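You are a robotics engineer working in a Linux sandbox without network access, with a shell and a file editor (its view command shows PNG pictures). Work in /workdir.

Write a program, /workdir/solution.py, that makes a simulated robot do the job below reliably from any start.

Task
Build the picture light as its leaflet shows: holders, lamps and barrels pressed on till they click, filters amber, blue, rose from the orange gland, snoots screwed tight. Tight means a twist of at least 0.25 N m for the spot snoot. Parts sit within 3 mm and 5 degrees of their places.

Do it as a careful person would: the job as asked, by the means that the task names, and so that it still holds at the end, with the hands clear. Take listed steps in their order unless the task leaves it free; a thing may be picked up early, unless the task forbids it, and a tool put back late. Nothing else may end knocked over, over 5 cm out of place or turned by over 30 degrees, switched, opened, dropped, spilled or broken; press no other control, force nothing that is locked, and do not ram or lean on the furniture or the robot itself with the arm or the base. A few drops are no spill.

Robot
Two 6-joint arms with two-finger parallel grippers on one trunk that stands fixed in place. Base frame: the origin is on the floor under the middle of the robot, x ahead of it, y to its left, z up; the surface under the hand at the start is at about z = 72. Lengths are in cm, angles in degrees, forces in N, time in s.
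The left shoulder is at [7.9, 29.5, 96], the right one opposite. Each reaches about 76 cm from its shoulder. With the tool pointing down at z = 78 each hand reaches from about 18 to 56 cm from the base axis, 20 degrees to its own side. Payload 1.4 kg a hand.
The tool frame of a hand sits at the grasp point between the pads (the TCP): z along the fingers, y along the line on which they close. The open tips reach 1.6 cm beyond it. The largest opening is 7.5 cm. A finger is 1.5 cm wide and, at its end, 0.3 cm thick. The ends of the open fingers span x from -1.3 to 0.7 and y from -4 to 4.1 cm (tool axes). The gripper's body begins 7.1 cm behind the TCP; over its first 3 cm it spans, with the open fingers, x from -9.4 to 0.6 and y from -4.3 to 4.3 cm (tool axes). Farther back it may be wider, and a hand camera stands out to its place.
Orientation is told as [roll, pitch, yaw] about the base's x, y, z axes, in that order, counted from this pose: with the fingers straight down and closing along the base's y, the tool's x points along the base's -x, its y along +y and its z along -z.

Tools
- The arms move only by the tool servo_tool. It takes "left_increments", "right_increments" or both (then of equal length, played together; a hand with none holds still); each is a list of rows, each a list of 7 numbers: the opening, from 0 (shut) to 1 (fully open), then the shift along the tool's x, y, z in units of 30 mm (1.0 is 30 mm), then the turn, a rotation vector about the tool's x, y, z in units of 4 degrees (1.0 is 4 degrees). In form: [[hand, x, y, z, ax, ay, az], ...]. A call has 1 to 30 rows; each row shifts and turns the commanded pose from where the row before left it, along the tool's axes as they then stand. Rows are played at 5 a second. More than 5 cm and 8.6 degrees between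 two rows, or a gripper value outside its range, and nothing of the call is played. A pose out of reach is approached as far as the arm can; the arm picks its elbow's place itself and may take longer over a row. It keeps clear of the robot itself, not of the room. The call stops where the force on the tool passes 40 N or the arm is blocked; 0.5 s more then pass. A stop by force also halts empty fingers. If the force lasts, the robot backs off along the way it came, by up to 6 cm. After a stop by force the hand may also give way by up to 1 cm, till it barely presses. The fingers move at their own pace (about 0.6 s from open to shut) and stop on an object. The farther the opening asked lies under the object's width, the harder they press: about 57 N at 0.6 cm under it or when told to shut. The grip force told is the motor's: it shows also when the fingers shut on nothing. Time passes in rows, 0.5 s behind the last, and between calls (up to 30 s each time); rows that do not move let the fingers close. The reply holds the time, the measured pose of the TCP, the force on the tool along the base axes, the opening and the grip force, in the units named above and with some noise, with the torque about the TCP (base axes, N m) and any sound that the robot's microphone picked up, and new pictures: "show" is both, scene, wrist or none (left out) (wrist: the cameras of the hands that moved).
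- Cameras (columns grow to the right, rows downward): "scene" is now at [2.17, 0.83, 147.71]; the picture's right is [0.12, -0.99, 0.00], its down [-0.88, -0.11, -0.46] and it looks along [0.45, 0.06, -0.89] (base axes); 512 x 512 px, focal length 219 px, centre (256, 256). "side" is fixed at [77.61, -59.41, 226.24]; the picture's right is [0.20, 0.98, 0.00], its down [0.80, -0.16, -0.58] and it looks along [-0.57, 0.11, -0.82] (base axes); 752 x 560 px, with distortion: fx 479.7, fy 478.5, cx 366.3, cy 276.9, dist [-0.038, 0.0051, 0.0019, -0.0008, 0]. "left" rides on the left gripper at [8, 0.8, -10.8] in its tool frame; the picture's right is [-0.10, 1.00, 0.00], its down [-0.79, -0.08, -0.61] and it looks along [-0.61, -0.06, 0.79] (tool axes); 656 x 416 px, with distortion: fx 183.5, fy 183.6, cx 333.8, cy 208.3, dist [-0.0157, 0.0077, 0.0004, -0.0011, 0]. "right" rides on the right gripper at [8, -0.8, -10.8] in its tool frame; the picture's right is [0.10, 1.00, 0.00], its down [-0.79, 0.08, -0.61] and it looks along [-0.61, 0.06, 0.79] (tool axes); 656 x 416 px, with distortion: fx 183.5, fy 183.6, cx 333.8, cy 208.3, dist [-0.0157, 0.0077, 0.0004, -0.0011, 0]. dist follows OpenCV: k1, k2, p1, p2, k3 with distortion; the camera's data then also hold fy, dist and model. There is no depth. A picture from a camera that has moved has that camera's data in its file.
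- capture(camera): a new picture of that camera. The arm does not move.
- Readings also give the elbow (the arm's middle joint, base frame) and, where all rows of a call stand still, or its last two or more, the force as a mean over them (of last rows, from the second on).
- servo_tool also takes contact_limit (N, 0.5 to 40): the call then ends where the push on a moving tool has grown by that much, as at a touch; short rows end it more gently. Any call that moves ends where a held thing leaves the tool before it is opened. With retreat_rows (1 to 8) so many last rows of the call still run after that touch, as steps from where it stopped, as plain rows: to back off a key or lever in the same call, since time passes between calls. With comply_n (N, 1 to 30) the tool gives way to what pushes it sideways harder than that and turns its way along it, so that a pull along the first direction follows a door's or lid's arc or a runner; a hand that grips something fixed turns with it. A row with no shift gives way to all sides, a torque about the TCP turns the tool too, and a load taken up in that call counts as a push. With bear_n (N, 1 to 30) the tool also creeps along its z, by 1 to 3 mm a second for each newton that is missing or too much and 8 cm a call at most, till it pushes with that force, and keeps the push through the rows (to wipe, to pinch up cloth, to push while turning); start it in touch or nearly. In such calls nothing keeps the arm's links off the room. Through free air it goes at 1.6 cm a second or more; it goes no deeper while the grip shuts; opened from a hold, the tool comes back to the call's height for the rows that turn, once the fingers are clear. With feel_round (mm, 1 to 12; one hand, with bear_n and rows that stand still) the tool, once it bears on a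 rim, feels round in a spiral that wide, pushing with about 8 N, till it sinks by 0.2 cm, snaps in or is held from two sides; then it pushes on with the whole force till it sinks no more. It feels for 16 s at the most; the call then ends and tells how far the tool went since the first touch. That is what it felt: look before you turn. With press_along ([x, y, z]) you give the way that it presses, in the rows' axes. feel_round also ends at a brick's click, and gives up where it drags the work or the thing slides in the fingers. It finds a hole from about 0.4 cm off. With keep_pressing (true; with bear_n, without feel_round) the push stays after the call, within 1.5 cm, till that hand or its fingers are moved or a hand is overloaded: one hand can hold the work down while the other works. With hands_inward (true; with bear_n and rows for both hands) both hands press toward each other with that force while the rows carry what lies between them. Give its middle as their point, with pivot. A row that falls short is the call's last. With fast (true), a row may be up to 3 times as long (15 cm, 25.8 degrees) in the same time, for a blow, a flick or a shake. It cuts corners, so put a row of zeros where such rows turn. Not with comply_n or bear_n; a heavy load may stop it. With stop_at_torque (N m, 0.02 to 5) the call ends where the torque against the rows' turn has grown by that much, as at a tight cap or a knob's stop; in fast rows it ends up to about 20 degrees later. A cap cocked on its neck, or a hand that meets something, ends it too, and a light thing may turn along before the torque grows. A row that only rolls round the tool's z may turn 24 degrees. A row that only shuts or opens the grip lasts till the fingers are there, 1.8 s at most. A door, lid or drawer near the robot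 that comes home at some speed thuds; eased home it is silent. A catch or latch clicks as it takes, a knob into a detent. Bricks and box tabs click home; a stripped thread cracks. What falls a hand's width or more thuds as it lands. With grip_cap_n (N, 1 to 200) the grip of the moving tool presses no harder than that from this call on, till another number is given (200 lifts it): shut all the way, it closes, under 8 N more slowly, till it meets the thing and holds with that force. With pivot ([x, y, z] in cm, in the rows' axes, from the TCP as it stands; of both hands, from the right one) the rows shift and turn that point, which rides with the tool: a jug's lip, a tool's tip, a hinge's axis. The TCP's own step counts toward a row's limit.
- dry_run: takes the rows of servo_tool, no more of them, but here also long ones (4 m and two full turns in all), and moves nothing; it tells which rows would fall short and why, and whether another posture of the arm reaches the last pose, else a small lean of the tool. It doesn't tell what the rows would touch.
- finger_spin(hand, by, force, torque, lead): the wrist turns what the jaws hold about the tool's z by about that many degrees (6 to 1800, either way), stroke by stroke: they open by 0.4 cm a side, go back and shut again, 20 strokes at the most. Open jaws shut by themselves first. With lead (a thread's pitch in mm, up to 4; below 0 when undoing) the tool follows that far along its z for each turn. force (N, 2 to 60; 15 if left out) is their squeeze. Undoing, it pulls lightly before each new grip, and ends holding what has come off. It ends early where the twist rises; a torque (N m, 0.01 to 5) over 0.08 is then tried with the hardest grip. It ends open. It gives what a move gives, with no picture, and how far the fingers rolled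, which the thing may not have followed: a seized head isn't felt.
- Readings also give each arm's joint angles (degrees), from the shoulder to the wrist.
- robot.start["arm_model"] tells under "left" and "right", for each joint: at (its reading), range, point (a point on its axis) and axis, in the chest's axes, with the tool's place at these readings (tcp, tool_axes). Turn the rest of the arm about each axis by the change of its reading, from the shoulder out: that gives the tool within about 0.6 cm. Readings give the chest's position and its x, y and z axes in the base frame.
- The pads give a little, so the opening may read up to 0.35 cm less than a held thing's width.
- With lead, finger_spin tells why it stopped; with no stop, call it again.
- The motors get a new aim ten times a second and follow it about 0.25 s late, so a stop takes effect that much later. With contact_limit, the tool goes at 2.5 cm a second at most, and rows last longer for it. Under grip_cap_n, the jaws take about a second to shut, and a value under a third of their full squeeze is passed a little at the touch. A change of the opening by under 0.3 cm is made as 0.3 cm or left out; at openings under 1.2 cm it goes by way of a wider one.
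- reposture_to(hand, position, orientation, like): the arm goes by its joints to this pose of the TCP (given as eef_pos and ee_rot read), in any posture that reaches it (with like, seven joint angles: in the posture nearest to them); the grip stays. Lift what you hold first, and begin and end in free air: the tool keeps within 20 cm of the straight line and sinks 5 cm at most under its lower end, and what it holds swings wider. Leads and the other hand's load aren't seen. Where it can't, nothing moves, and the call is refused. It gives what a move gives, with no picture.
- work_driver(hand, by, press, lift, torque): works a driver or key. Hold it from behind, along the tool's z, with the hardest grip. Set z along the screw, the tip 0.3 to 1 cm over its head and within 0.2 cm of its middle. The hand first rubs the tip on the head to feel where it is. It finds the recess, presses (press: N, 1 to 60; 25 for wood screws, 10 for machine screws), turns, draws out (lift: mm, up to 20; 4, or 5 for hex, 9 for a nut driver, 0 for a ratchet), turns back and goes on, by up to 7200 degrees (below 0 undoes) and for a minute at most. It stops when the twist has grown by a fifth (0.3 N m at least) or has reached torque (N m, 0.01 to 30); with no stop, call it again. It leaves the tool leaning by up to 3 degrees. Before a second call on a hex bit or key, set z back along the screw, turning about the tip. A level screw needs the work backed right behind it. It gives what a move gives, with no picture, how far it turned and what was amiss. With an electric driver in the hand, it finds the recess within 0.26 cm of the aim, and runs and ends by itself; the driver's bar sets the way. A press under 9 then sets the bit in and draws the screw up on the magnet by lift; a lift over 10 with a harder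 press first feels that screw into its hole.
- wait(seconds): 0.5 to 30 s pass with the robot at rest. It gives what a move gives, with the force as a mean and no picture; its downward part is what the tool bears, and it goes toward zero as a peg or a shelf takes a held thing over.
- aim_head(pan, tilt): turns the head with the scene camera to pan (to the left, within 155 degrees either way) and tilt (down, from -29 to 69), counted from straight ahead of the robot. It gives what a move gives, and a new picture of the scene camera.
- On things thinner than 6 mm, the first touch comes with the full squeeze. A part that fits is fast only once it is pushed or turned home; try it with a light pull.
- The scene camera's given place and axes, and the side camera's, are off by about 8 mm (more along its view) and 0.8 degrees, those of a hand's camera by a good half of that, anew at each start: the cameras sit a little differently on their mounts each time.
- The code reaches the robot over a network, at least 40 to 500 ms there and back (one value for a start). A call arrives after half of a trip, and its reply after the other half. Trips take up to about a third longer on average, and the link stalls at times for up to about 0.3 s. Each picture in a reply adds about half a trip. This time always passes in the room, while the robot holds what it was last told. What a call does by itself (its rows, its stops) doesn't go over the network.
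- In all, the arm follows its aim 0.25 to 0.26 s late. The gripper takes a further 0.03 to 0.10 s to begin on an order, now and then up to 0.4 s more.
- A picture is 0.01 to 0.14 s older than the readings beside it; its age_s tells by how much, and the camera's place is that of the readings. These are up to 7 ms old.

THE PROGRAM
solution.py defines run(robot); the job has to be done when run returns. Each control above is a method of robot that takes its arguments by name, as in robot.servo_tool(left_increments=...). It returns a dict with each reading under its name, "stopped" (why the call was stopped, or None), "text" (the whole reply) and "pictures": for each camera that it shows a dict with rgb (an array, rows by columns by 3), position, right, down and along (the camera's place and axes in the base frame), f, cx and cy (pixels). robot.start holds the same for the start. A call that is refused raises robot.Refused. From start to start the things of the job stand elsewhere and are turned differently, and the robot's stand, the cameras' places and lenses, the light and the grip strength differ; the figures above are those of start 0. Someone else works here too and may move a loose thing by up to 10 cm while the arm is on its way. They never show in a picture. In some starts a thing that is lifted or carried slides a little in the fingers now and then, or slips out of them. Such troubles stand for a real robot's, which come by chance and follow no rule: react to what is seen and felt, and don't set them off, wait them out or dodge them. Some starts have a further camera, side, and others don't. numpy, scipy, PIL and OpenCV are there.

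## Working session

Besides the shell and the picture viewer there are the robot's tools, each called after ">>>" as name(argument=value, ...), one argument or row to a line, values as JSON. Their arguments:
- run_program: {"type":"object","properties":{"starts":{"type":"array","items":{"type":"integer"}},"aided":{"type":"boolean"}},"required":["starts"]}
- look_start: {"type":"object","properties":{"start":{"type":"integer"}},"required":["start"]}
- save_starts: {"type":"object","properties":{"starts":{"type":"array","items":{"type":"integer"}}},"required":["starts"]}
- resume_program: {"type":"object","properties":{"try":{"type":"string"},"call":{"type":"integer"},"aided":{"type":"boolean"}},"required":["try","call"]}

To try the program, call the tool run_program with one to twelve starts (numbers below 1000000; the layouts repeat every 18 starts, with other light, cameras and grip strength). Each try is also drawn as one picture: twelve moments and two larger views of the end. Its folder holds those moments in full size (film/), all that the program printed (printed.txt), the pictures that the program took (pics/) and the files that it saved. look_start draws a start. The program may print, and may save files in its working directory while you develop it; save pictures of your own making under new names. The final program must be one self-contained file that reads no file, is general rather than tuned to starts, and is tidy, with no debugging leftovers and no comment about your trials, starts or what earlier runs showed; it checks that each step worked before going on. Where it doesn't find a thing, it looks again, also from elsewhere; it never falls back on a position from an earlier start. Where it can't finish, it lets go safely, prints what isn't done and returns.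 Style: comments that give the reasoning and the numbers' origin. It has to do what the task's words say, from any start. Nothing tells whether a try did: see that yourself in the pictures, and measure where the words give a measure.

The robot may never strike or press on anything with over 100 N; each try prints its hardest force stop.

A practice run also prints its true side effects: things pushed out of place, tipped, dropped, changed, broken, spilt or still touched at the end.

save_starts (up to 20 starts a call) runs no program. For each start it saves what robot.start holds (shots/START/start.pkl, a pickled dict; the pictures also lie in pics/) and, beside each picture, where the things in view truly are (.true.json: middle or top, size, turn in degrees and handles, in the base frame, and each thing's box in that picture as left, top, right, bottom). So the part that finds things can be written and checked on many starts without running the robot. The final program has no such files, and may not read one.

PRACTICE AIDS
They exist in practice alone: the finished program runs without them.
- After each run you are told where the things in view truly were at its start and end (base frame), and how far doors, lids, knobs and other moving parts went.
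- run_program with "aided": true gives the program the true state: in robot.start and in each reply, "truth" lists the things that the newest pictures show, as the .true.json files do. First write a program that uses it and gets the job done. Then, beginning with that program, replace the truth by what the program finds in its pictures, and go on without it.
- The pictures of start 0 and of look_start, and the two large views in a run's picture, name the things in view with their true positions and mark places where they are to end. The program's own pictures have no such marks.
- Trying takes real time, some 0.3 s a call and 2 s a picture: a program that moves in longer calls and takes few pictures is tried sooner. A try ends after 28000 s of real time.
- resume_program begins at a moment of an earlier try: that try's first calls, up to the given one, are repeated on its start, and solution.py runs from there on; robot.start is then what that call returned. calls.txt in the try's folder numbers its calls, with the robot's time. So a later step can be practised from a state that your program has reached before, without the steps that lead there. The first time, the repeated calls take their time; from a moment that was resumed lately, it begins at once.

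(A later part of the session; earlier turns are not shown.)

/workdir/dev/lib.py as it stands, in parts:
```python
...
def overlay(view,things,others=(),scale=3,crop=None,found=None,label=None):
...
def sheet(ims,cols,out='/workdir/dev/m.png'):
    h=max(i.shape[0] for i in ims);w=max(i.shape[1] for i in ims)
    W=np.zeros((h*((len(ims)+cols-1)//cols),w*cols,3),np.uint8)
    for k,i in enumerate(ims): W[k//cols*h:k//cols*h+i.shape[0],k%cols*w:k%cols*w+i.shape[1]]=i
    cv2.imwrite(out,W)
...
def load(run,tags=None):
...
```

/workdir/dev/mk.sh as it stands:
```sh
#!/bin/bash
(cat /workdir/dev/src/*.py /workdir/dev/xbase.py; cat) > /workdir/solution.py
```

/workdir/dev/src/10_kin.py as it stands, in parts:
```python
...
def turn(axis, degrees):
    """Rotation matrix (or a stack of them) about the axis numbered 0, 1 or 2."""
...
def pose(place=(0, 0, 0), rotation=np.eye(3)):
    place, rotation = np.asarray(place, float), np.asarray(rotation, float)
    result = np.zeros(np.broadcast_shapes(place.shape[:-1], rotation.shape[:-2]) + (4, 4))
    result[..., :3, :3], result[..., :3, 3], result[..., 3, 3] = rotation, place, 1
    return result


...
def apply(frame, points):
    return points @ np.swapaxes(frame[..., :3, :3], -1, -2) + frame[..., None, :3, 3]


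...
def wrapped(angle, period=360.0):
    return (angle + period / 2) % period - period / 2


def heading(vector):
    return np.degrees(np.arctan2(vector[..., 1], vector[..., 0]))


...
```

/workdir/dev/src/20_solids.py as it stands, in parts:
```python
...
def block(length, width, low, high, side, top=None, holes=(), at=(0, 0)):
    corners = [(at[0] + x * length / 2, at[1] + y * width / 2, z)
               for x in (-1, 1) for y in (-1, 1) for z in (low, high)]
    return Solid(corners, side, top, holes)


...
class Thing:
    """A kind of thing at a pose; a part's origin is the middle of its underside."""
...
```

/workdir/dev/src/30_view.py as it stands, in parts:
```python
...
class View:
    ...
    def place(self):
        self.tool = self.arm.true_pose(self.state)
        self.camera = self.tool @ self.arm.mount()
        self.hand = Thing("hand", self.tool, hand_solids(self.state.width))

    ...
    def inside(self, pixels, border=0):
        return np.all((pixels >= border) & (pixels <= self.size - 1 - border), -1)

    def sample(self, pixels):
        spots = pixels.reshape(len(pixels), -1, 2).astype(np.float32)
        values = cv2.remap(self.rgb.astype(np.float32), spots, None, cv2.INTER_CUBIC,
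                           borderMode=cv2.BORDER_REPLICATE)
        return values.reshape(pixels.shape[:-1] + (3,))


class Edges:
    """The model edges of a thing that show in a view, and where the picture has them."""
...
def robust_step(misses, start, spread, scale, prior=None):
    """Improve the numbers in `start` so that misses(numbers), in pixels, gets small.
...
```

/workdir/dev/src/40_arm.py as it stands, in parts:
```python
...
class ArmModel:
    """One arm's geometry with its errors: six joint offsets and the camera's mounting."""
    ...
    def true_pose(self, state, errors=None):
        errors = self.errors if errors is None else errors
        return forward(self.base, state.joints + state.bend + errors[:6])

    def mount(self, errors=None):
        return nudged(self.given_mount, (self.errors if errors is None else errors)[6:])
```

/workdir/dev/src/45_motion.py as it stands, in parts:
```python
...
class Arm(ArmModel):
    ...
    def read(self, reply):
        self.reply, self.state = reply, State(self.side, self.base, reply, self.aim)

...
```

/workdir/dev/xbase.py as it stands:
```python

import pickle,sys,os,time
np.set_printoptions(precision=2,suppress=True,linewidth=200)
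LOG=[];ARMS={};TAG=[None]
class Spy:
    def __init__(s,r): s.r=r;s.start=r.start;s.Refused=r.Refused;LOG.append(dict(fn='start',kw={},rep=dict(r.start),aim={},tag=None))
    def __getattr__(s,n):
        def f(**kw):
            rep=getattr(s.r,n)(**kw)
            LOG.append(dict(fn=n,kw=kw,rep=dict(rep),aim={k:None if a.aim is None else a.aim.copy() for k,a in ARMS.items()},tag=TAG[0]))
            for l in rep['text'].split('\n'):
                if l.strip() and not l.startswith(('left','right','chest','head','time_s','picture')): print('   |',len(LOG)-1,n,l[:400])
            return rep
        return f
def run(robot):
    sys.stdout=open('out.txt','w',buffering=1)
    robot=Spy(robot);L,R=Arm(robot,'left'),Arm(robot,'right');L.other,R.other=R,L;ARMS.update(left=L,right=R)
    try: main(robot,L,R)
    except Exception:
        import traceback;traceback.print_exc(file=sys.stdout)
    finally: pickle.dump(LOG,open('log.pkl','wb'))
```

>>> run_program(
  starts=[18,19,20,21,22,23,24,25,26],
  aided=true,
)

```text
start 18: the program ran to its end; ended at 71 s after 32 calls; force stops 0; side effects: none; picture: runs/010_start18/film.png
truly, at the start (base frame, cm): ceiling bar middle [34.9, 5.8, 74.5], turned -89.0 degrees; amber filter middle [19.8, 2.1, 73.9], turned -14.0 degrees; blue filter middle [21.2, -6.7, 73.9], turned 89.0 degrees; rose filter middle [45.9, 1.7, 73.9], turned -91.0 degrees; lamp holder middle [22.2, -23.4, 76.2], turned -104.0 degrees; spot lamp middle [47.1, 29.6, 75.0], turned 62.0 degrees; spot barrel middle [18.5, -14.4, 75.7], turned 82.0 degrees; spot snoot middle [19.5, 43.2, 75.0], turned 11.0 degrees; lamp holder middle [45.6, -9.6, 76.2], turned -64.0 degrees; spot lamp middle [25.7, 22.6, 75.0], turned 7.0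 degrees; spot barrel middle [35.8, -20.0, 75.7], turned 172.0 degrees; spot snoot middle [46.1, 18.2, 75.0], turned 43.0 degrees; lamp holder middle [40.8, -38.0, 73.9], turned 178.0 degrees; spot lamp middle [21.7, 16.5, 75.0], turned 169.0 degrees; spot barrel middle [46.1, -23.7, 75.7], turned -113.0 degrees; spot snoot middle [36.0, 36.7, 75.0], turned 105.0 degrees
truly, at the end (base frame, cm): ceiling bar middle [34.9, 5.8, 74.5], turned -89.0 degrees; amber filter middle [19.8, 2.1, 73.9], turned -14.0 degrees; blue filter middle [21.2, -6.7, 73.9], turned 89.0 degrees; rose filter middle [45.9, 1.7, 73.9], turned -91.0 degrees; lamp holder middle [22.2, -23.4, 76.2], turned -104.0 degrees; spot lamp middle [47.1, 29.6, 75.0], turned 62.0 degrees; spot barrel middle [18.5, -14.4, 75.7], turned 82.0 degrees; spot snoot middle [19.5, 43.2, 75.0], turned 11.0 degrees; lamp holder middle [45.6, -9.6, 76.2], turned -64.0 degrees; spot lamp middle [25.7, 22.6, 75.0], turned 7.0 degrees; spot barrel middle [35.8, -20.0, 75.7], turned 172.0 degrees; spot snoot middle [46.1, 18.2, 75.0], turned 43.0 degrees; lamp holder middle [40.8, -38.0, 73.9], turned 178.0 degrees; spot lamp middle [21.7, 16.5, 75.0], turned 169.0 degrees; spot barrel middle [46.1, -23.7, 75.7], turned -113.0 degrees; spot snoot middle [36.0, 36.7, 75.0], turned 105.0 degrees

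start 19: the program ran to its end; ended at 68 s after 32 calls; force stops 0; side effects: none; picture: runs/010_start19/film.png
truly, at the start (base frame, cm): ceiling bar middle [46.3, 7.6, 74.5], turned 95.0 degrees; amber filter middle [37.4, -14.3, 73.9], turned -2.0 degrees; blue filter middle [31.4, -2.6, 73.9], turned 70.0 degrees; rose filter middle [24.3, 5.0, 73.9], turned 133.0 degrees; lamp holder middle [28.7, -24.7, 76.2], turned -20.0 degrees; spot lamp middle [24.2, 20.2, 75.0], turned -142.0 degrees; spot barrel middle [28.7, -12.9, 75.7], turned 116.0 degrees; spot snoot middle [24.5, 37.9, 75.0], turned -171.0 degrees; lamp holder middle [47.2, -25.0, 76.2], turned -117.0 degrees; spot lamp middle [36.9, 25.9, 75.0], turned -144.0 degrees; spot barrel middle [48.6, -14.0, 75.7], turned 3.0 degrees; spot snoot middle [38.6, 40.5, 75.0], turned 180.0 degrees; lamp holder middle [46.1, -36.0, 76.2], turned 164.0 degrees; spot lamp middle [30.9, 45.7, 73.3], turned -180.0 degrees; spot barrel middle [35.9, 7.1, 75.7], turned 119.0 degrees; spot snoot middle [51.2, 40.7, 75.0], turned -45.0 degrees
truly, at the end (base frame, cm): ceiling bar middle [46.3, 7.6, 74.5], turned 95.0 degrees; amber filter middle [37.4, -14.3, 73.9], turned -2.0 degrees; blue filter middle [31.4, -2.6, 73.9], turned 70.0 degrees; rose filter middle [24.3, 5.0, 73.9], turned 133.0 degrees; lamp holder middle [28.7, -24.7, 76.2], turned -20.0 degrees; spot lamp middle [24.2, 20.2, 75.0], turned -142.0 degrees; spot barrel middle [28.7, -12.9, 75.7], turned 116.0 degrees; spot snoot middle [24.5, 37.9, 75.0], turned -171.0 degrees; lamp holder middle [47.2, -25.0, 76.2], turned -117.0 degrees; spot lamp middle [36.9, 25.9, 75.0], turned -144.0 degrees; spot barrel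 middle [48.6, -14.0, 75.7], turned 3.0 degrees; spot snoot middle [38.6, 40.5, 75.0], turned 180.0 degrees; lamp holder middle [46.1, -36.0, 76.2], turned 164.0 degrees; spot lamp middle [30.9, 45.7, 73.3], turned -180.0 degrees; spot barrel middle [35.9, 7.1, 75.7], turned 119.0 degrees; spot snoot middle [51.2, 40.7, 75.0], turned -45.0 degrees

start 20: the program ran to its end; ended at 72 s after 32 calls; force stops 1, the hardest at 53 N; side effects: none; picture: runs/010_start20/film.png
truly, at the start (base frame, cm): ceiling bar middle [49.2, -1.8, 74.5], turned -92.0 degrees; amber filter middle [39.7, -5.0, 73.9], turned -83.0 degrees; blue filter middle [34.6, -14.9, 73.9], turned 1.0 degrees; rose filter middle [40.6, 8.2, 73.9], turned 99.0 degrees; lamp holder middle [36.6, -44.4, 74.4], turned 134.0 degrees; spot lamp middle [59.4, 14.1, 75.0], turned -118.0 degrees; spot barrel middle [32.8, -23.3, 75.7], turned 161.0 degrees; spot snoot middle [35.1, 35.5, 75.0], turned 80.0 degrees; lamp holder middle [46.0, -45.7, 73.9], turned 178.0 degrees; spot lamp middle [38.7, 15.2, 75.0], turned -124.0 degrees; spot barrel middle [46.0, -28.1, 75.7], turned -92.0 degrees; spot snoot middle [46.4, 31.4, 75.0], turned 168.0 degrees; lamp holder middle [60.8, -18.1, 76.2], turned -19.0 degrees; spot lamp middle [60.9, 1.3, 75.0], turned 122.0 degrees; spot barrel middle [58.4, -29.2, 75.7], turned -121.0 degrees; spot snoot middle [54.9, 33.8, 75.0], turned 169.0 degrees
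truly, at the end (base frame, cm): ceiling bar middle [49.2, -1.8, 74.5], turned -92.0 degrees; amber filter middle [39.7, -5.0, 73.9], turned -83.0 degrees; blue filter middle [34.6, -14.9, 73.9], turned 1.0 degrees; rose filter middle [40.6, 8.2, 73.9], turned 99.0 degrees; lamp holder middle [36.6, -44.4, 74.4], turned 134.0 degrees; spot lamp middle [59.4, 14.1, 75.0], turned -118.0 degrees; spot barrel middle [32.8, -23.3, 75.7], turned 161.0 degrees; spot snoot middle [35.1, 35.5, 75.0], turned 80.0 degrees; lamp holder middle [46.0, -45.7, 73.9], turned 178.0 degrees; spot lamp middle [38.7, 15.2, 75.0], turned -124.0 degrees; spot barrel middle [46.0, -28.1, 75.7], turned -92.0 degrees; spot snoot middle [46.4, 31.4, 75.0], turned 168.0 degrees; lamp holder middle [60.8, -18.1, 76.2], turned -19.0 degrees; spot lamp middle [60.9, 1.3, 75.0], turned 122.0 degrees; spot barrel middle [58.4, -29.2, 75.7], turned -121.0 degrees; spot snoot middle [54.9, 33.8, 75.0], turned 169.0 degrees

start 21: the program ran to its end; ended at 70 s after 32 calls; force stops 0; side effects: none; picture: runs/010_start21/film.png
truly, at the start (base frame, cm): ceiling bar middle [50.0, 0.9, 74.5], turned -91.0 degrees; amber filter middle [37.9, -1.9, 73.9], turned 17.0 degrees; blue filter middle [60.7, -14.2, 73.9], turned 167.0 degrees; rose filter middle [39.8, 16.3, 73.9], turned -142.0 degrees; lamp holder middle [39.0, -18.2, 76.2], turned -12.0 degrees; spot lamp middle [51.0, 21.5, 74.5], turned 21.0 degrees; spot barrel middle [37.1, 5.4, 75.7], turned -11.0 degrees; spot snoot middle [37.8, 37.1, 75.0], turned -169.0 degrees; lamp holder middle [42.1, -27.0, 75.1], turned 6.0 degrees; spot lamp middle [32.5, 13.1, 75.0], turned 18.0 degrees; spot barrel middle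 [46.2, -21.0, 75.7], turned 88.0 degrees; spot snoot middle [50.5, 41.4, 74.6], turned 87.0 degrees; lamp holder middle [60.8, -44.9, 74.6], turned -84.0 degrees; spot lamp middle [62.8, 14.5, 75.0], turned -168.0 degrees; spot barrel middle [54.6, -24.9, 75.7], turned -118.0 degrees; spot snoot middle [59.1, 35.1, 75.0], turned -66.0 degrees
truly, at the end (base frame, cm): ceiling bar middle [50.0, 0.9, 74.5], turned -91.0 degrees; amber filter middle [37.9, -1.9, 73.9], turned 17.0 degrees; blue filter middle [60.7, -14.2, 73.9], turned 167.0 degrees; rose filter middle [39.8, 16.3, 73.9], turned -142.0 degrees; lamp holder middle [39.0, -18.2, 76.2], turned -12.0 degrees; spot lamp middle [51.0, 21.5, 74.5], turned 21.0 degrees; spot barrel middle [37.1, 5.4, 75.7], turned -11.0 degrees; spot snoot middle [37.8, 37.1, 75.0], turned -169.0 degrees; lamp holder middle [42.1, -27.0, 75.1], turned 6.0 degrees; spot lamp middle [32.5, 13.1, 75.0], turned 18.0 degrees; spot barrel middle [46.2, -21.0, 75.7], turned 88.0 degrees; spot snoot middle [50.5, 41.4, 74.6], turned 87.0 degrees; lamp holder middle [60.8, -44.9, 74.6], turned -84.0 degrees; spot lamp middle [62.8, 14.5, 75.0], turned -168.0 degrees; spot barrel middle [54.6, -24.9, 75.7], turned -118.0 degrees; spot snoot middle [59.1, 35.1, 75.0], turned -66.0 degrees

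start 22: the program ran to its end; ended at 77 s after 32 calls; force stops 0; side effects: none; picture: runs/010_start22/film.png
truly, at the start (base frame, cm): ceiling bar middle [45.2, 6.3, 74.5], turned -89.0 degrees; amber filter middle [56.2, 19.9, 73.9], turned -113.0 degrees; blue filter middle [32.2, -12.3, 73.9], turned 166.0 degrees; rose filter middle [31.8, 3.0, 73.9], turned 58.0 degrees; lamp holder middle [33.7, -29.3, 76.3], turned -89.0 degrees; spot lamp middle [30.9, 24.3, 75.0], turned -36.0 degrees; spot barrel middle [29.3, -22.0, 75.7], turned 117.0 degrees; spot snoot middle [28.5, 45.9, 74.6], turned -27.0 degrees; lamp holder middle [48.1, -21.4, 76.2], turned 113.0 degrees; spot lamp middle [55.8, 7.8, 75.0], turned 34.0 degrees; spot barrel middle [57.2, -19.4, 75.7], turned 38.0 degrees; spot snoot middle [42.1, 39.8, 75.0], turned -179.0 degrees; lamp holder middle [40.8, -19.3, 76.2], turned 88.0 degrees; spot lamp middle [41.2, 26.9, 74.5], turned -170.0 degrees; spot barrel middle [54.6, -11.2, 75.7], turned 48.0 degrees; spot snoot middle [53.4, 42.1, 75.0], turned -24.0 degrees
truly, at the end (base frame, cm): ceiling bar middle [45.2, 6.3, 74.5], turned -89.0 degrees; amber filter middle [56.2, 19.9, 73.9], turned -113.0 degrees; blue filter middle [32.2, -12.3, 73.9], turned 166.0 degrees; rose filter middle [31.8, 3.0, 73.9], turned 58.0 degrees; lamp holder middle [33.7, -29.3, 76.3], turned -89.0 degrees; spot lamp middle [30.9, 24.3, 75.0], turned -36.0 degrees; spot barrel middle [29.3, -22.0, 75.7], turned 117.0 degrees; spot snoot middle [28.5, 45.9, 74.6], turned -27.0 degrees; lamp holder middle [48.1, -21.4, 76.2], turned 113.0 degrees; spot lamp middle [55.8, 7.8, 75.0], turned 34.0 degrees; spot barrel middle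 [57.2, -19.4, 75.7], turned 38.0 degrees; spot snoot middle [42.1, 39.8, 75.0], turned -179.0 degrees; lamp holder middle [40.8, -19.3, 76.2], turned 88.0 degrees; spot lamp middle [41.2, 26.9, 74.5], turned -170.0 degrees; spot barrel middle [54.6, -11.2, 75.7], turned 48.0 degrees; spot snoot middle [53.4, 42.1, 75.0], turned -24.0 degrees

start 23: the program ran to its end; ended at 67 s after 32 calls; force stops 0; side effects: none; picture: runs/010_start23/film.png
truly, at the start (base frame, cm): ceiling bar middle [43.7, 0.4, 74.5], turned -93.0 degrees; amber filter middle [33.0, 4.7, 73.9], turned 34.0 degrees; blue filter middle [35.4, 14.9, 73.9], turned 102.0 degrees; rose filter middle [31.7, -16.8, 73.9], turned -95.0 degrees; lamp holder middle [32.0, -3.4, 76.2], turned 66.0 degrees; spot lamp middle [48.9, 33.4, 75.0], turned 76.0 degrees; spot barrel middle [38.6, -24.1, 75.7], turned -7.0 degrees; spot snoot middle [41.2, 40.7, 74.7], turned -128.0 degrees; lamp holder middle [39.4, -34.9, 76.3], turned -93.0 degrees; spot lamp middle [56.6, 21.0, 75.0], turned 28.0 degrees; spot barrel middle [28.9, -45.3, 74.4], turned -3.0 degrees; spot snoot middle [56.0, 34.6, 75.0], turned 166.0 degrees; lamp holder middle [55.0, -17.9, 76.2], turned 66.0 degrees; spot lamp middle [34.8, 21.3, 75.0], turned 95.0 degrees; spot barrel middle [51.4, -30.0, 75.7], turned -159.0 degrees; spot snoot middle [54.5, 9.9, 75.0], turned 149.0 degrees
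truly, at the end (base frame, cm): ceiling bar middle [43.7, 0.4, 74.5], turned -93.0 degrees; amber filter middle [33.0, 4.7, 73.9], turned 34.0 degrees; blue filter middle [35.4, 14.9, 73.9], turned 102.0 degrees; rose filter middle [31.7, -16.8, 73.9], turned -95.0 degrees; lamp holder middle [32.0, -3.4, 76.2], turned 66.0 degrees; spot lamp middle [48.9, 33.4, 75.0], turned 76.0 degrees; spot barrel middle [38.6, -24.1, 75.7], turned -7.0 degrees; spot snoot middle [41.2, 40.7, 74.7], turned -128.0 degrees; lamp holder middle [39.4, -34.9, 76.3], turned -93.0 degrees; spot lamp middle [56.6, 21.0, 75.0], turned 28.0 degrees; spot barrel middle [28.9, -45.3, 74.4], turned -3.0 degrees; spot snoot middle [56.0, 34.6, 75.0], turned 166.0 degrees; lamp holder middle [55.0, -17.9, 76.2], turned 66.0 degrees; spot lamp middle [34.8, 21.3, 75.0], turned 95.0 degrees; spot barrel middle [51.4, -30.0, 75.7], turned -159.0 degrees; spot snoot middle [54.5, 9.9, 75.0], turned 149.0 degrees

start 24: the program ran to its end; ended at 62 s after 32 calls; force stops 0; side effects: none; picture: runs/010_start24/film.png
truly, at the start (base frame, cm): ceiling bar middle [52.4, 0.2, 74.5], turned -90.0 degrees; amber filter middle [61.6, 0.6, 73.9], turned 171.0 degrees; blue filter middle [38.5, 10.0, 73.9], turned -108.0 degrees; rose filter middle [39.2, 29.7, 73.9], turned 13.0 degrees; lamp holder middle [40.3, -35.1, 76.3], turned -90.0 degrees; spot lamp middle [45.3, 19.2, 75.0], turned -11.0 degrees; spot barrel middle [40.4, -22.0, 75.7], turned 150.0 degrees; spot snoot middle [40.4, 40.2, 74.8], turned 71.0 degrees; lamp holder middle [49.4, -44.1, 73.9], turned -172.0 degrees; spot lamp middle [40.5, -0.7, 75.0], turned 15.0 degrees; spot barrel middle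 [49.9, -26.2, 75.7], turned -90.0 degrees; spot snoot middle [50.0, 33.8, 75.0], turned 180.0 degrees; lamp holder middle [65.5, -42.7, 74.3], turned -131.0 degrees; spot lamp middle [64.4, 18.2, 75.0], turned 33.0 degrees; spot barrel middle [37.4, -13.8, 75.7], turned 104.0 degrees; spot snoot middle [60.6, 36.0, 75.0], turned -140.0 degrees
truly, at the end (base frame, cm): ceiling bar middle [52.4, 0.2, 74.5], turned -90.0 degrees; amber filter middle [61.6, 0.6, 73.9], turned 171.0 degrees; blue filter middle [38.5, 10.0, 73.9], turned -108.0 degrees; rose filter middle [39.2, 29.7, 73.9], turned 13.0 degrees; lamp holder middle [40.3, -35.1, 76.3], turned -90.0 degrees; spot lamp middle [45.3, 19.2, 75.0], turned -11.0 degrees; spot barrel middle [40.4, -22.0, 75.7], turned 150.0 degrees; spot snoot middle [40.4, 40.2, 74.8], turned 71.0 degrees; lamp holder middle [49.4, -44.1, 73.9], turned -172.0 degrees; spot lamp middle [40.5, -0.7, 75.0], turned 15.0 degrees; spot barrel middle [49.9, -26.2, 75.7], turned -90.0 degrees; spot snoot middle [50.0, 33.8, 75.0], turned 180.0 degrees; lamp holder middle [65.5, -42.7, 74.3], turned -131.0 degrees; spot lamp middle [64.4, 18.2, 75.0], turned 33.0 degrees; spot barrel middle [37.4, -13.8, 75.7], turned 104.0 degrees; spot snoot middle [60.6, 36.0, 75.0], turned -140.0 degrees

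start 25: the program ran to its end; ended at 60 s after 32 calls; force stops 0; side effects: none; picture: runs/010_start25/film.png
truly, at the start (base frame, cm): ceiling bar middle [51.0, 5.9, 74.5], turned -90.0 degrees; amber filter middle [52.2, -20.2, 73.9], turned 117.0 degrees; blue filter middle [61.0, -12.8, 73.9], turned 77.0 degrees; rose filter middle [34.4, 5.8, 73.9], turned -33.0 degrees; lamp holder middle [43.5, -38.3, 73.9], turned -7.0 degrees; spot lamp middle [42.5, -1.5, 75.0], turned 112.0 degrees; spot barrel middle [41.2, -15.2, 75.7], turned 28.0 degrees; spot snoot middle [34.7, 24.1, 75.0], turned -101.0 degrees; lamp holder middle [39.9, -23.4, 76.2], turned -20.0 degrees; spot lamp middle [63.2, 29.1, 75.0], turned -93.0 degrees; spot barrel middle [58.6, 3.0, 75.7], turned -88.0 degrees; spot snoot middle [44.0, 43.8, 75.0], turned -109.0 degrees; lamp holder middle [64.7, -38.9, 73.9], turned -97.0 degrees; spot lamp middle [42.0, 23.7, 75.0], turned -57.0 degrees; spot barrel middle [63.3, -22.5, 75.7], turned 78.0 degrees; spot snoot middle [62.3, 37.7, 75.0], turned -176.0 degrees
truly, at the end (base frame, cm): ceiling bar middle [51.0, 5.9, 74.5], turned -90.0 degrees; amber filter middle [52.2, -20.2, 73.9], turned 117.0 degrees; blue filter middle [61.0, -12.8, 73.9], turned 77.0 degrees; rose filter middle [34.4, 5.8, 73.9], turned -33.0 degrees; lamp holder middle [43.5, -38.3, 73.9], turned -7.0 degrees; spot lamp middle [42.5, -1.5, 75.0], turned 112.0 degrees; spot barrel middle [41.2, -15.2, 75.7], turned 28.0 degrees; spot snoot middle [34.7, 24.1, 75.0], turned -101.0 degrees; lamp holder middle [39.9, -23.4, 76.2], turned -20.0 degrees; spot lamp middle [63.2, 29.1, 75.0], turned -93.0 degrees; spot barrel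 middle [58.6, 3.0, 75.7], turned -88.0 degrees; spot snoot middle [44.0, 43.8, 75.0], turned -109.0 degrees; lamp holder middle [64.7, -38.9, 73.9], turned -97.0 degrees; spot lamp middle [42.0, 23.7, 75.0], turned -57.0 degrees; spot barrel middle [63.3, -22.5, 75.7], turned 78.0 degrees; spot snoot middle [62.3, 37.7, 75.0], turned -176.0 degrees

start 26: the program ran to its end; ended at 60 s after 32 calls; force stops 0; side effects: none; picture: runs/010_start26/film.png
truly, at the start (base frame, cm): ceiling bar middle [36.0, 10.9, 74.5], turned -90.0 degrees; amber filter middle [19.8, 14.0, 73.9], turned -179.0 degrees; blue filter middle [35.3, -11.9, 73.9], turned 178.0 degrees; rose filter middle [44.6, 21.8, 73.9], turned -157.0 degrees; lamp holder middle [19.8, -7.2, 76.2], turned 106.0 degrees; spot lamp middle [20.9, 24.0, 75.0], turned 12.0 degrees; spot barrel middle [45.1, 7.4, 75.7], turned 151.0 degrees; spot snoot middle [20.5, 47.1, 75.0], turned 131.0 degrees; lamp holder middle [45.0, -15.5, 76.2], turned -110.0 degrees; spot lamp middle [33.5, 36.0, 75.1], turned -90.0 degrees; spot barrel middle [42.6, -31.8, 75.2], turned 82.0 degrees; spot snoot middle [32.4, 51.3, 74.6], turned -31.0 degrees; lamp holder middle [48.6, -24.2, 76.2], turned 180.0 degrees; spot lamp middle [28.1, 31.6, 74.5], turned -175.0 degrees; spot barrel middle [44.0, -2.9, 75.7], turned -100.0 degrees; spot snoot middle [47.4, 43.3, 75.0], turned 128.0 degrees
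truly, at the end (base frame, cm): ceiling bar middle [36.0, 10.9, 74.5], turned -90.0 degrees; amber filter middle [19.8, 14.0, 73.9], turned -179.0 degrees; blue filter middle [35.3, -11.9, 73.9], turned 178.0 degrees; rose filter middle [44.6, 21.8, 73.9], turned -157.0 degrees; lamp holder middle [19.8, -7.2, 76.2], turned 106.0 degrees; spot lamp middle [20.9, 24.0, 75.0], turned 12.0 degrees; spot barrel middle [45.1, 7.4, 75.7], turned 151.0 degrees; spot snoot middle [20.5, 47.1, 75.0], turned 131.0 degrees; lamp holder middle [45.0, -15.5, 76.2], turned -110.0 degrees; spot lamp middle [33.5, 36.0, 75.1], turned -90.0 degrees; spot barrel middle [42.6, -31.8, 75.2], turned 82.0 degrees; spot snoot middle [32.4, 51.3, 74.6], turned -31.0 degrees; lamp holder middle [48.6, -24.2, 76.2], turned 180.0 degrees; spot lamp middle [28.1, 31.6, 74.5], turned -175.0 degrees; spot barrel middle [44.0, -2.9, 75.7], turned -100.0 degrees; spot snoot middle [47.4, 43.3, 75.0], turned 128.0 degrees
```

```bash
cd /workdir; rm -rf runs/009*; cat runs/010*/out.txt | cut -c1-200 | grep -v "ceiling\|every row" | head -30; du -sh runs; df -h . | tail -1
```

```text
   | 18 servo_tool stops so far: 1, the hardest at 53 N
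   | 18 servo_tool stopped in row 7 (left hand): the force on the tool passed its limit at 53 N (the readings are from after the stop); the commanded pose is now the measured one
   | 19 servo_tool stops so far: 1, the hardest at 53 N
   | 20 servo_tool stops so far: 1, the hardest at 53 N
   | 21 servo_tool stops so far: 1, the hardest at 53 N
   | 22 servo_tool stops so far: 1, the hardest at 53 N
   | 23 servo_tool stops so far: 1, the hardest at 53 N
   | 24 servo_tool stops so far: 1, the hardest at 53 N
   | 25 servo_tool stops so far: 1, the hardest at 53 N
   | 26 servo_tool stops so far: 1, the hardest at 53 N
   | 27 servo_tool stops so far: 1, the hardest at 53 N
   | 28 servo_tool stops so far: 1, the hardest at 53 N
   | 29 servo_tool stops so far: 1, the hardest at 53 N
   | 30 servo_tool stops so far: 1, the hardest at 53 N
   | 31 servo_tool stops so far: 1, the hardest at 53 N
   | 32 servo_tool stops so far: 1, the hardest at 53 N
574M	runs
/dev/vda        252G  2.2G   80G   3% /
```

```bash
cd /workdir; cat > dev/t1.py <<'E'
exec(open('/workdir/dev/lib.py').read())
log,arms,V=load('runs/010_start20')
for e in log[15:20]:
    r=e['rep'];print(e['fn'],len(e['kw'].get('left_increments',[])),r['left_eef_pos'],r['left_ee_rot'],r['left_contact_force'],r['left_torque'],r['left_joint angles'],r['left_elbow'])
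from PIL import Image
fs=sorted(glob.glob('runs/010_start20/film/*'));print(fs)
ims=[cv2.imread(f) for f in fs[4:8]]+[v.rgb[::-1,::-1,::-1] for v in V if v.i in(16,17)]
sheet(ims,3)
E
python3 dev/t1.py
```

```text
servo_tool 6 [57.46, 29.17, 90.41] [-0.3, -21.9, 0.1] [-7.7, -0.5, -2.1] [-0.02, 0.05, 0.05] [0.9, 47.2, 0.0, 55.7, 55.2, 90.0, 0.9] [27.4, 29.71, 114.0]
servo_tool 5 [55.2, 42.83, 90.44] [1.6, -20.1, 10.0] [-5.0, -1.5, -0.6] [0.03, -0.06, 0.04] [-14.2, 47.6, 0.0, 54.6, 57.7, 90.2, -4.0] [26.82, 35.29, 113.77]
servo_tool 5 [40.92, 42.35, 89.48] [-0.1, -0.1, 10.0] [5.5, 1.4, -0.2] [0.05, -0.03, 0.04] [-18.5, 33.4, 0.0, 80.6, 65.9, 89.9, -8.6] [21.72, 35.3, 118.0]
servo_tool 7 [39.05, 45.37, 95.1] [-0.6, -27.2, -13.1] [5.6, -4.1, -1.9] [0.06, 0.22, -0.45] [-29.1, 9.0, 0.0, 102.2, 48.4, 71.7, -39.0] [11.41, 33.01, 122.08]
servo_tool 0 [40.15, 44.62, 93.54] [-2.6, -22.9, -8.1] [-1.9, -1.7, -0.4] [0.02, 0.17, -0.12] [-26.2, 13.9, 0.0, 99.0, 49.3, 75.1, -32.5] [13.5, 33.69, 121.6]
['runs/010_start20/film/00_0s.png', 'runs/010_start20/film/01_5s.png', 'runs/010_start20/film/02_11s.png', 'runs/010_start20/film/03_16s.png', 'runs/010_start20/film/04_23s.png', 'runs/010_start20/film/05_30s.png', 'runs/010_start20/film/06_44s.png', 'runs/010_start20/film/07_50s.png', 'runs/010_start20/film/08_57s.png', 'runs/010_start20/film/09_63s.png', 'runs/010_start20/film/10_70s.png', 'runs/010_start20/film/11_72s.png']
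```

View /workdir/dev/m.png

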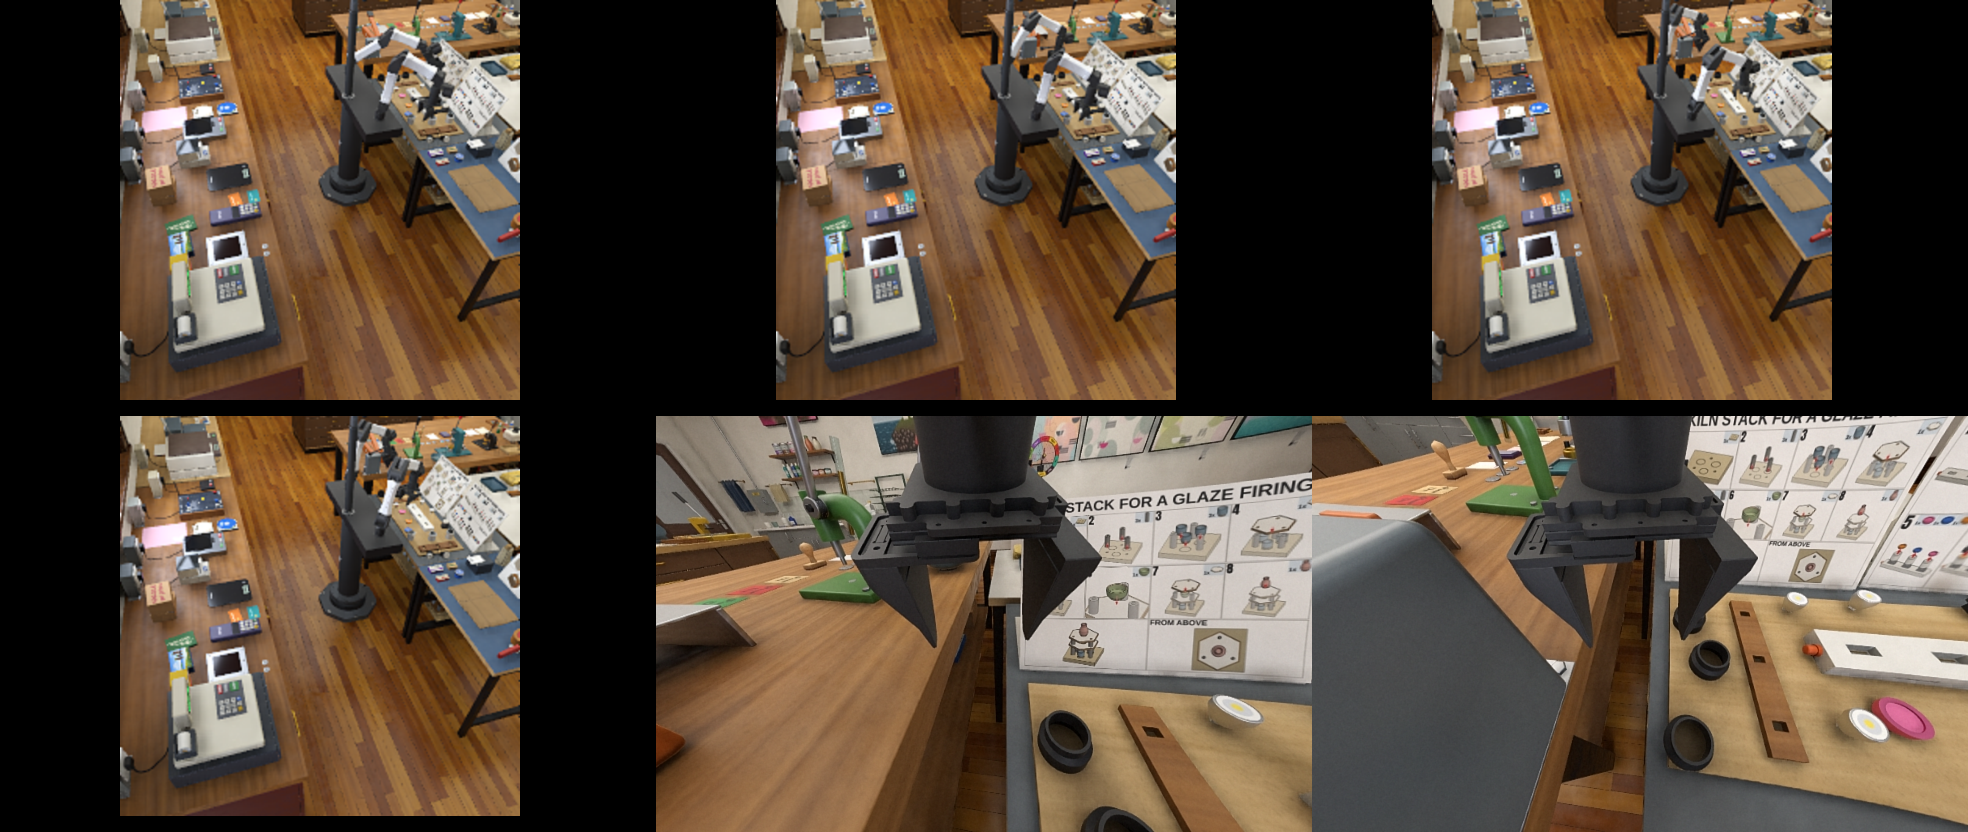

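```bash
cd /workdir; cat > dev/src/25_shapes.py <<'E'

TABLE_TOP, BOARD_TOP, BAR_HEIGHT, PITCH = 72.0, 73.2, 2.6, 11.0


def bar_shape(l=33.0, w=6.8, sl=4.08, sw=1.69, pitch=PITCH):
    slots = [block(sl, sw, BAR_HEIGHT - 1.0, 3, HOLE, at=(x, 0)) for x in (-pitch, 0, pitch)]
    return [block(l, w, 0, BAR_HEIGHT, GREY, WHITE, slots)]


def board_shape(L=79.3, W=31.66, rh=1.2, x1=34.32, w1=6.0, l1=25.8, y1=-0.36, x2=-25.84, w2=3.92, l2=25.8, y2=-0.39,
                a1=4.15, b1=1.78, a2=1.76, b2=1.13, p=9.42):
    return [block(L, W, -1.2, 0, WOOD),
            block(w1, l1, 0, rh, RACK, at=(x1, y1), holes=[block(a1, b1, 0.05, 2, HOLE, at=(x1, y1 + y)) for y in (-p, 0, p)]),
            block(w2, l2, 0, rh, RACK, at=(x2, y2), holes=[block(a2, b2, 0.05, 2, HOLE, at=(x2, y2 + y)) for y in (-p, 0, p)])]


SHAPES = {"bar": bar_shape(), "board": board_shape()}
E
cat > dev/src/50_calib.py <<'E'

# ---------------------------------------------------------------------------
# Finding the bar and the board, and with them the arms' errors
# ---------------------------------------------------------------------------

def flat_pose(numbers):
    return pose([numbers[0], numbers[1], BOARD_TOP], turn(2, numbers[2]))


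def spot_bar(view):
    """The bar's outer slots as this view has them, or None: a white strip with wood round it."""
    cell, top = 0.5, BOARD_TOP + BAR_HEIGHT
    plane = np.stack(np.meshgrid(np.arange(10, 85, cell), np.arange(-45, 50, cell), [top], indexing="ij"), -1)[:, :, 0]
    pixels = view.pixels(plane)
    red, green, blue = np.moveaxis(view.sample(pixels) + 1, -1, 0)
    wood = (blue < 0.72 * red) & (blue > 0.3 * red) & (green > 0.7 * red)
    white = (blue > 0.78 * red) & (green > np.median(green[wood]) if wood.any() else False)
    evidence = np.where(view.inside(pixels), 1.0 * white - wood, 0)
    other = np.where(view.inside(pixels), 1.0 * ~white, 0)
    offsets = np.stack(np.meshgrid(*[np.arange(-44, 45) * cell] * 2, indexing="ij"), -1)
    best, slots = 1.15, None
    for yaw in range(-120, -59, 2):
        along, across = np.abs(np.moveaxis(offsets @ turn(2, yaw)[:2, :2], -1, 0))
        slot = (np.abs(wrapped(along, PITCH)) < 1.8) & (across < 0.8) & (along < 16)
        strip = (along < 16.5) & (across < 3.4) & ~slot
        border = (along < 20) & (across < 7.5) & ((along > 17.5) | (across > 5))
        score = (cv2.filter2D(evidence, -1, strip / strip.sum() - border / border.sum(), borderType=0)
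                 + cv2.filter2D(other, -1, 0.5 * slot / slot.sum(), borderType=0))
        if score.max() > best:
            best = score.max()
            slots = plane[np.unravel_index(score.argmax(), score.shape)] + np.outer([-PITCH, PITCH], turn(2, yaw)[:, 0])
    view.sc = best
    return slots


class Calibration:
    """Fits both arms' errors and the places of the bar and the board to the pictures."""

    def __init__(self, arms):
        self.arms = arms
        self.bar, self.board = (Thing(kind, pose()) for kind in ("bar", "board"))
        self.numbers = np.zeros(30)
        self.spread = np.r_[ArmModel.SPREAD, ArmModel.SPREAD, [10.0] * 6]

    def camera(self, view, numbers):
        errors = numbers[:12] if view.arm is self.arms[0] else numbers[12:24]
        return view.arm.true_pose(view.state, errors) @ view.arm.mount(errors)

    def improve(self, views, misses, scale):
        prior = np.r_[np.zeros(24), self.numbers[24:]]
        self.numbers, self.covariance = robust_step(misses, self.numbers, self.spread, scale, prior)
        self.arms[0].errors, self.arms[1].errors = self.numbers[:12], self.numbers[12:24]
        self.bar.frame, self.board.frame = flat_pose(self.numbers[24:27]), flat_pose(self.numbers[27:])
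        for view in views:
            view.place()

    def begin(self, views):
        """A first fit to the bar's outline. Tells whether each arm saw the bar twice."""
        spotted = [(view, slots) for view in views if (slots := spot_bar(view)) is not None]
        if any(sum(view.arm is arm for view, _ in spotted) < 2 for arm in self.arms):
            return False
        first, last = np.median([slots for _, slots in spotted], 0)
        self.numbers[24:27] = *(first + last)[:2] / 2, heading(last - first)
        targets = np.array([view.pixels(slots) for view, slots in spotted])
        model = np.array([[-PITCH, 0, BAR_HEIGHT], [PITCH, 0, BAR_HEIGHT]])

        def misses(numbers):
            slots = apply(flat_pose(numbers[24:27]), model)
            return (np.array([view.pixels(slots, self.camera(view, numbers)) for view, _ in spotted]) - targets).ravel()

        for scale in (15, 8, 5, 5):
            self.improve(views, misses, scale)
        # The bar lies about 2 cm beyond the middle of its board.
        self.numbers[27:] = self.numbers[24:27] - [2.2, 0, 0]
        self.board.frame = flat_pose(self.numbers[27:])
        return True

    def refine(self, views, reaches, others=()):
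        """Fit the edges of bar and board; returns the share found within a pixel, by view."""
        for reach in reaches:
            edges = [(Edges(view, self.bar, [self.board, *others], reach, 5),
                      Edges(view, self.board, [self.bar, *others], reach, 7)) for view in views]

            def by_view(numbers):
                frames = flat_pose(numbers[24:27]), flat_pose(numbers[27:])
                cameras = [self.camera(view, numbers) for view in views]
                return [np.concatenate([own.misses(frame, camera) for own, frame in zip(pair, frames)])
                        for pair, camera in zip(edges, cameras)]

            self.improve(views, lambda numbers: np.concatenate(by_view(numbers)), max(reach / 2.5, 0.7))
        return np.array([np.sum(np.abs(misses) < 1) / max(bar.shown + board.shown, 1)
                         for misses, (bar, board) in zip(by_view(self.numbers), edges)])
E
cat > dev/t2.py <<'E'
exec(open('/workdir/dev/lib.py').read())
import time
for run in sys.argv[1:]:
    log,arms,V=load(run,['cal','survey']);t=time.time()
    C=Calibration([arms['left'],arms['right']]);c=[v for v in V if v.entry['tag']=='cal']
    ok=C.begin(c);print(run,ok,np.array([v.sc for v in c]),C.numbers[24:27],round(time.time()-t,1))
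    q=C.refine(c,(9,7,5,4,3,2));print('   ',q,C.numbers[24:],round(time.time()-t,1))
    q=C.refine(V,(4,3,2,1.5));print('   ',q.min(),np.median(q),C.numbers[24:],round(time.time()-t,1),[(t['centre'],t['yaw']) for t in log[0]['rep']['truth'] if t['name']=='ceiling bar'])
    print('   ',C.numbers[:12],C.numbers[12:24])
    pickle.dump(C.numbers,open(run+'/cal.pkl','wb'))
E
python3 dev/t2.py runs/010_start*
```

```text
runs/010_start18 True [2.18 2.   2.28 2.3  1.15 1.49 1.52 1.93 2.12 1.15] [ 35.14   5.31 -88.09] 1.4
    [0.7  0.72 0.86 0.79 0.86 0.71 0.8  0.82 0.88 0.85] [ 34.72   4.92 -89.16  32.59   4.88 -89.13] 2.1
    0.3 0.7517093769884884 [ 34.64   5.04 -88.86  32.51   4.93 -88.89] 3.3 [([34.9, 5.8, 74.5], -89.0)]
    [-0.08 -1.7   0.92 -1.05 -0.22 -0.33  0.06 -0.05  0.21 -0.49 -0.29  0.01] [-1.2  -1.69  1.01 -0.45  2.71 -2.47  0.29 -0.28  0.07  0.1  -0.21  0.08]
runs/010_start19 False [1.57 1.42 1.56 1.54 1.65 1.15 1.15 1.15 1.16 1.15] [0. 0. 0.] 1.3
    [0.06 0.08 0.06 0.12 0.04 0.24 0.04 0.06 0.11 0.13] [ 0.02  1.06 -0.17 -0.45  0.39  3.44] 1.8
    0.0 0.07401452899845182 [-0.66  0.63  0.42 -0.78  0.02  2.97] 2.7 [([46.3, 7.6, 74.5], 95.0)]
    [-0.07  0.06 -0.29 -0.    0.23  1.36  0.84  0.21 -0.24  0.1   0.05 -0.05] [ 0.77  1.81  0.95 -0.1   0.65 -1.35 -0.48  0.01 -0.33  0.13 -0.06  0.03]
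runs/010_start20 True [2.15 1.33 1.23 1.68 2.08 1.77 1.7  1.48 1.8  2.33] [ 48.03  -1.45 -90.09] 1.4
    [0.82 0.69 0.68 0.85 0.89 0.59 0.45 0.77 0.65 0.88] [ 48.19  -3.02 -92.5   46.16  -2.75 -92.31] 2.2
    0.08433734939759036 0.596698932737652 [ 47.75  -3.17 -92.82  45.63  -2.98 -92.78] 3.3 [([49.2, -1.8, 74.5], -92.0)]
    [-1.4  -2.33  2.44 -1.14  1.37  1.28  0.4   0.37 -1.3  -0.09  0.19 -0.07] [-2.88 -1.19  3.17  0.27  2.78 -0.82  0.61  0.52 -0.95  1.59 -0.11 -0.06]
runs/010_start21 True [1.84 1.46 1.4  1.63 2.14 1.75 1.53 1.39 1.72 2.01] [ 48.84  -0.37 -90.72] 1.5
    [0.72 0.67 0.56 0.81 0.9  0.68 0.53 0.66 0.75 0.88] [ 49.22  -0.13 -90.96  47.4   -0.02 -90.98] 2.3
    0.14705882352941177 0.5301802166923347 [ 49.12   0.33 -90.68  47.22   0.33 -90.58] 3.3 [([50.0, 0.9, 74.5], -91.0)]
    [ 0.53 -2.49  4.02 -2.28 -0.83  1.97 -0.8  -0.15 -0.1  -0.36 -0.56 -0.03] [ 0.79 -2.94  4.05 -3.91 -0.36 -0.18 -0.46  0.14 -0.24  0.6  -0.32 -0.01]
runs/010_start22 True [1.92 1.42 1.64 1.86 2.03 1.84 1.17 1.42 1.9  2.08] [ 44.65   5.91 -90.36] 1.4
    [0.74 0.69 0.81 0.75 0.87 0.83 0.68 0.78 0.77 0.89] [ 45.16   4.24 -90.39  43.13   4.1  -90.42] 2.1
    0.36893203883495146 0.75054831241623 [ 45.11   4.22 -90.2   43.04   4.14 -90.18] 3.4 [([45.2, 6.3, 74.5], -89.0)]
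    [-1.9  -2.33  2.24 -4.79  1.54  0.23 -0.29 -0.23 -0.17 -1.01 -0.53  0.02] [-0.95 -2.07  1.59  0.04 -1.43  0.06 -0.24 -0.05  0.52  0.36  0.02  0.01]
runs/010_start23 True [2.03 1.25 1.66 2.04 2.08 2.01 1.32 1.7  2.01 2.14] [ 42.67  -0.29 -91.67] 1.6
    [0.59 0.42 0.61 0.82 0.89 0.75 0.25 0.69 0.7  0.92] [ 43.13  -1.06 -93.46  41.09  -0.78 -93.37] 2.4
    0.20454545454545456 0.5389625596440386 [ 42.86  -0.76 -93.06  40.8   -0.49 -93.11] 3.4 [([43.7, 0.4, 74.5], -93.0)]
    [-0.18 -2.09  1.3  -0.53 -1.08 -1.01 -0.32 -0.05  0.31 -0.68  0.16  0.02] [-0.85 -2.34  3.04 -2.    1.4   0.77 -0.15  0.98 -0.24  1.13  0.21 -0.14]
runs/010_start24 True [1.84 1.28 1.31 1.51 1.75 1.67 1.91 1.38 1.61 2.21] [ 51.09   0.12 -89.5 ] 1.4
    [0.74 0.74 0.62 0.75 0.9  0.72 0.63 0.81 0.68 0.87] [ 52.14  -3.68 -93.17  50.18  -3.41 -92.94] 2.1
    0.06818181818181818 0.570947570947571 [ 52.06  -3.4  -93.53  50.    -3.21 -93.29] 3.2 [([52.4, 0.2, 74.5], -90.0)]
    [-2.52 -0.47 -1.73 -1.54 -1.2   3.09  0.1  -0.16  0.75 -0.45 -0.91 -0.04] [-3.01 -2.14  2.58  0.93 -0.79 -0.35 -0.24  0.39 -0.59  0.18 -0.21 -0.04]
runs/010_start25 True [1.68 1.84 1.48 1.79 2.18 1.52 1.26 1.2  1.5  1.67] [ 49.92   3.07 -89.37] 1.4
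    [0.76 0.66 0.71 0.72 0.84 0.83 0.84 0.79 0.81 0.92] [ 50.41   6.67 -87.9   48.33   6.59 -87.84] 2.1
    0.11494252873563218 0.7848127154794601 [ 50.52   6.81 -87.74  48.39   6.76 -87.68] 3.2 [([51.0, 5.9, 74.5], -90.0)]
    [ 2.23 -2.13  2.11  0.82  0.67 -0.71  0.22  0.03 -0.32 -0.38 -0.07  0.01] [ 1.96 -2.4   1.63 -4.22  1.91  2.46 -0.09 -0.03  0.37  0.27 -0.58 -0.04]
runs/010_start26 True [1.86 1.9  1.97 2.09 1.15 1.52 1.23 1.51 2.1  1.15] [ 35.02  10.98 -89.23] 1.3
    [0.78 0.78 0.87 0.81 0.83 0.46 0.35 0.44 0.83 0.79] [ 35.57  10.76 -89.3   33.42  10.75 -89.29] 2.1
    0.046052631578947366 0.6763239503816794 [ 34.92  10.34 -89.88  32.78  10.14 -89.92] 3.2 [([36.0, 10.9, 74.5], -90.0)]
    [ 0.42 -1.47  0.82  0.93 -0.75 -3.11  0.18 -0.06 -0.2   0.16 -0.02  0.07] [-0.39 -0.21  0.47  0.57 -0.48  0.58 -0.38  0.13 -0.47  0.25  0.43 -0.02]
```

```bash
cd /workdir; cat >> dev/lib.py <<'E'
def loadcal(run,tags=('cal','survey')):
    log,arms,V=load(run,tags);C=Calibration([arms['left'],arms['right']]);C.numbers=pickle.load(open(run+'/cal.pkl','rb'))
    arms['left'].errors,arms['right'].errors=C.numbers[:12],C.numbers[12:24];C.bar.frame,C.board.frame=flat_pose(C.numbers[24:27]),flat_pose(C.numbers[27:30])
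    for v in V:v.place()
    return log,C,V
E
cat > dev/t3.py <<'E'
exec(open('/workdir/dev/lib.py').read())
log,C,V=loadcal(sys.argv[1]);q=C.refine(V,(1.5,));print(q)
sheet([overlay(V[int(k)],[C.bar,C.board],scale=2,crop=(80,0,576,260)) for k in sys.argv[2:]],2)
E
python3 dev/t3.py runs/010_start24 0 4 6 9 15 19 22 24
```

```text
[0.71 0.63 0.56 0.75 0.83 0.14 0.12 0.1  0.23 0.21 0.09 0.16 0.4  0.5  0.69 0.9  0.63 0.8  0.78 0.78 0.52 0.8  0.58 0.55 0.69 0.52]
```

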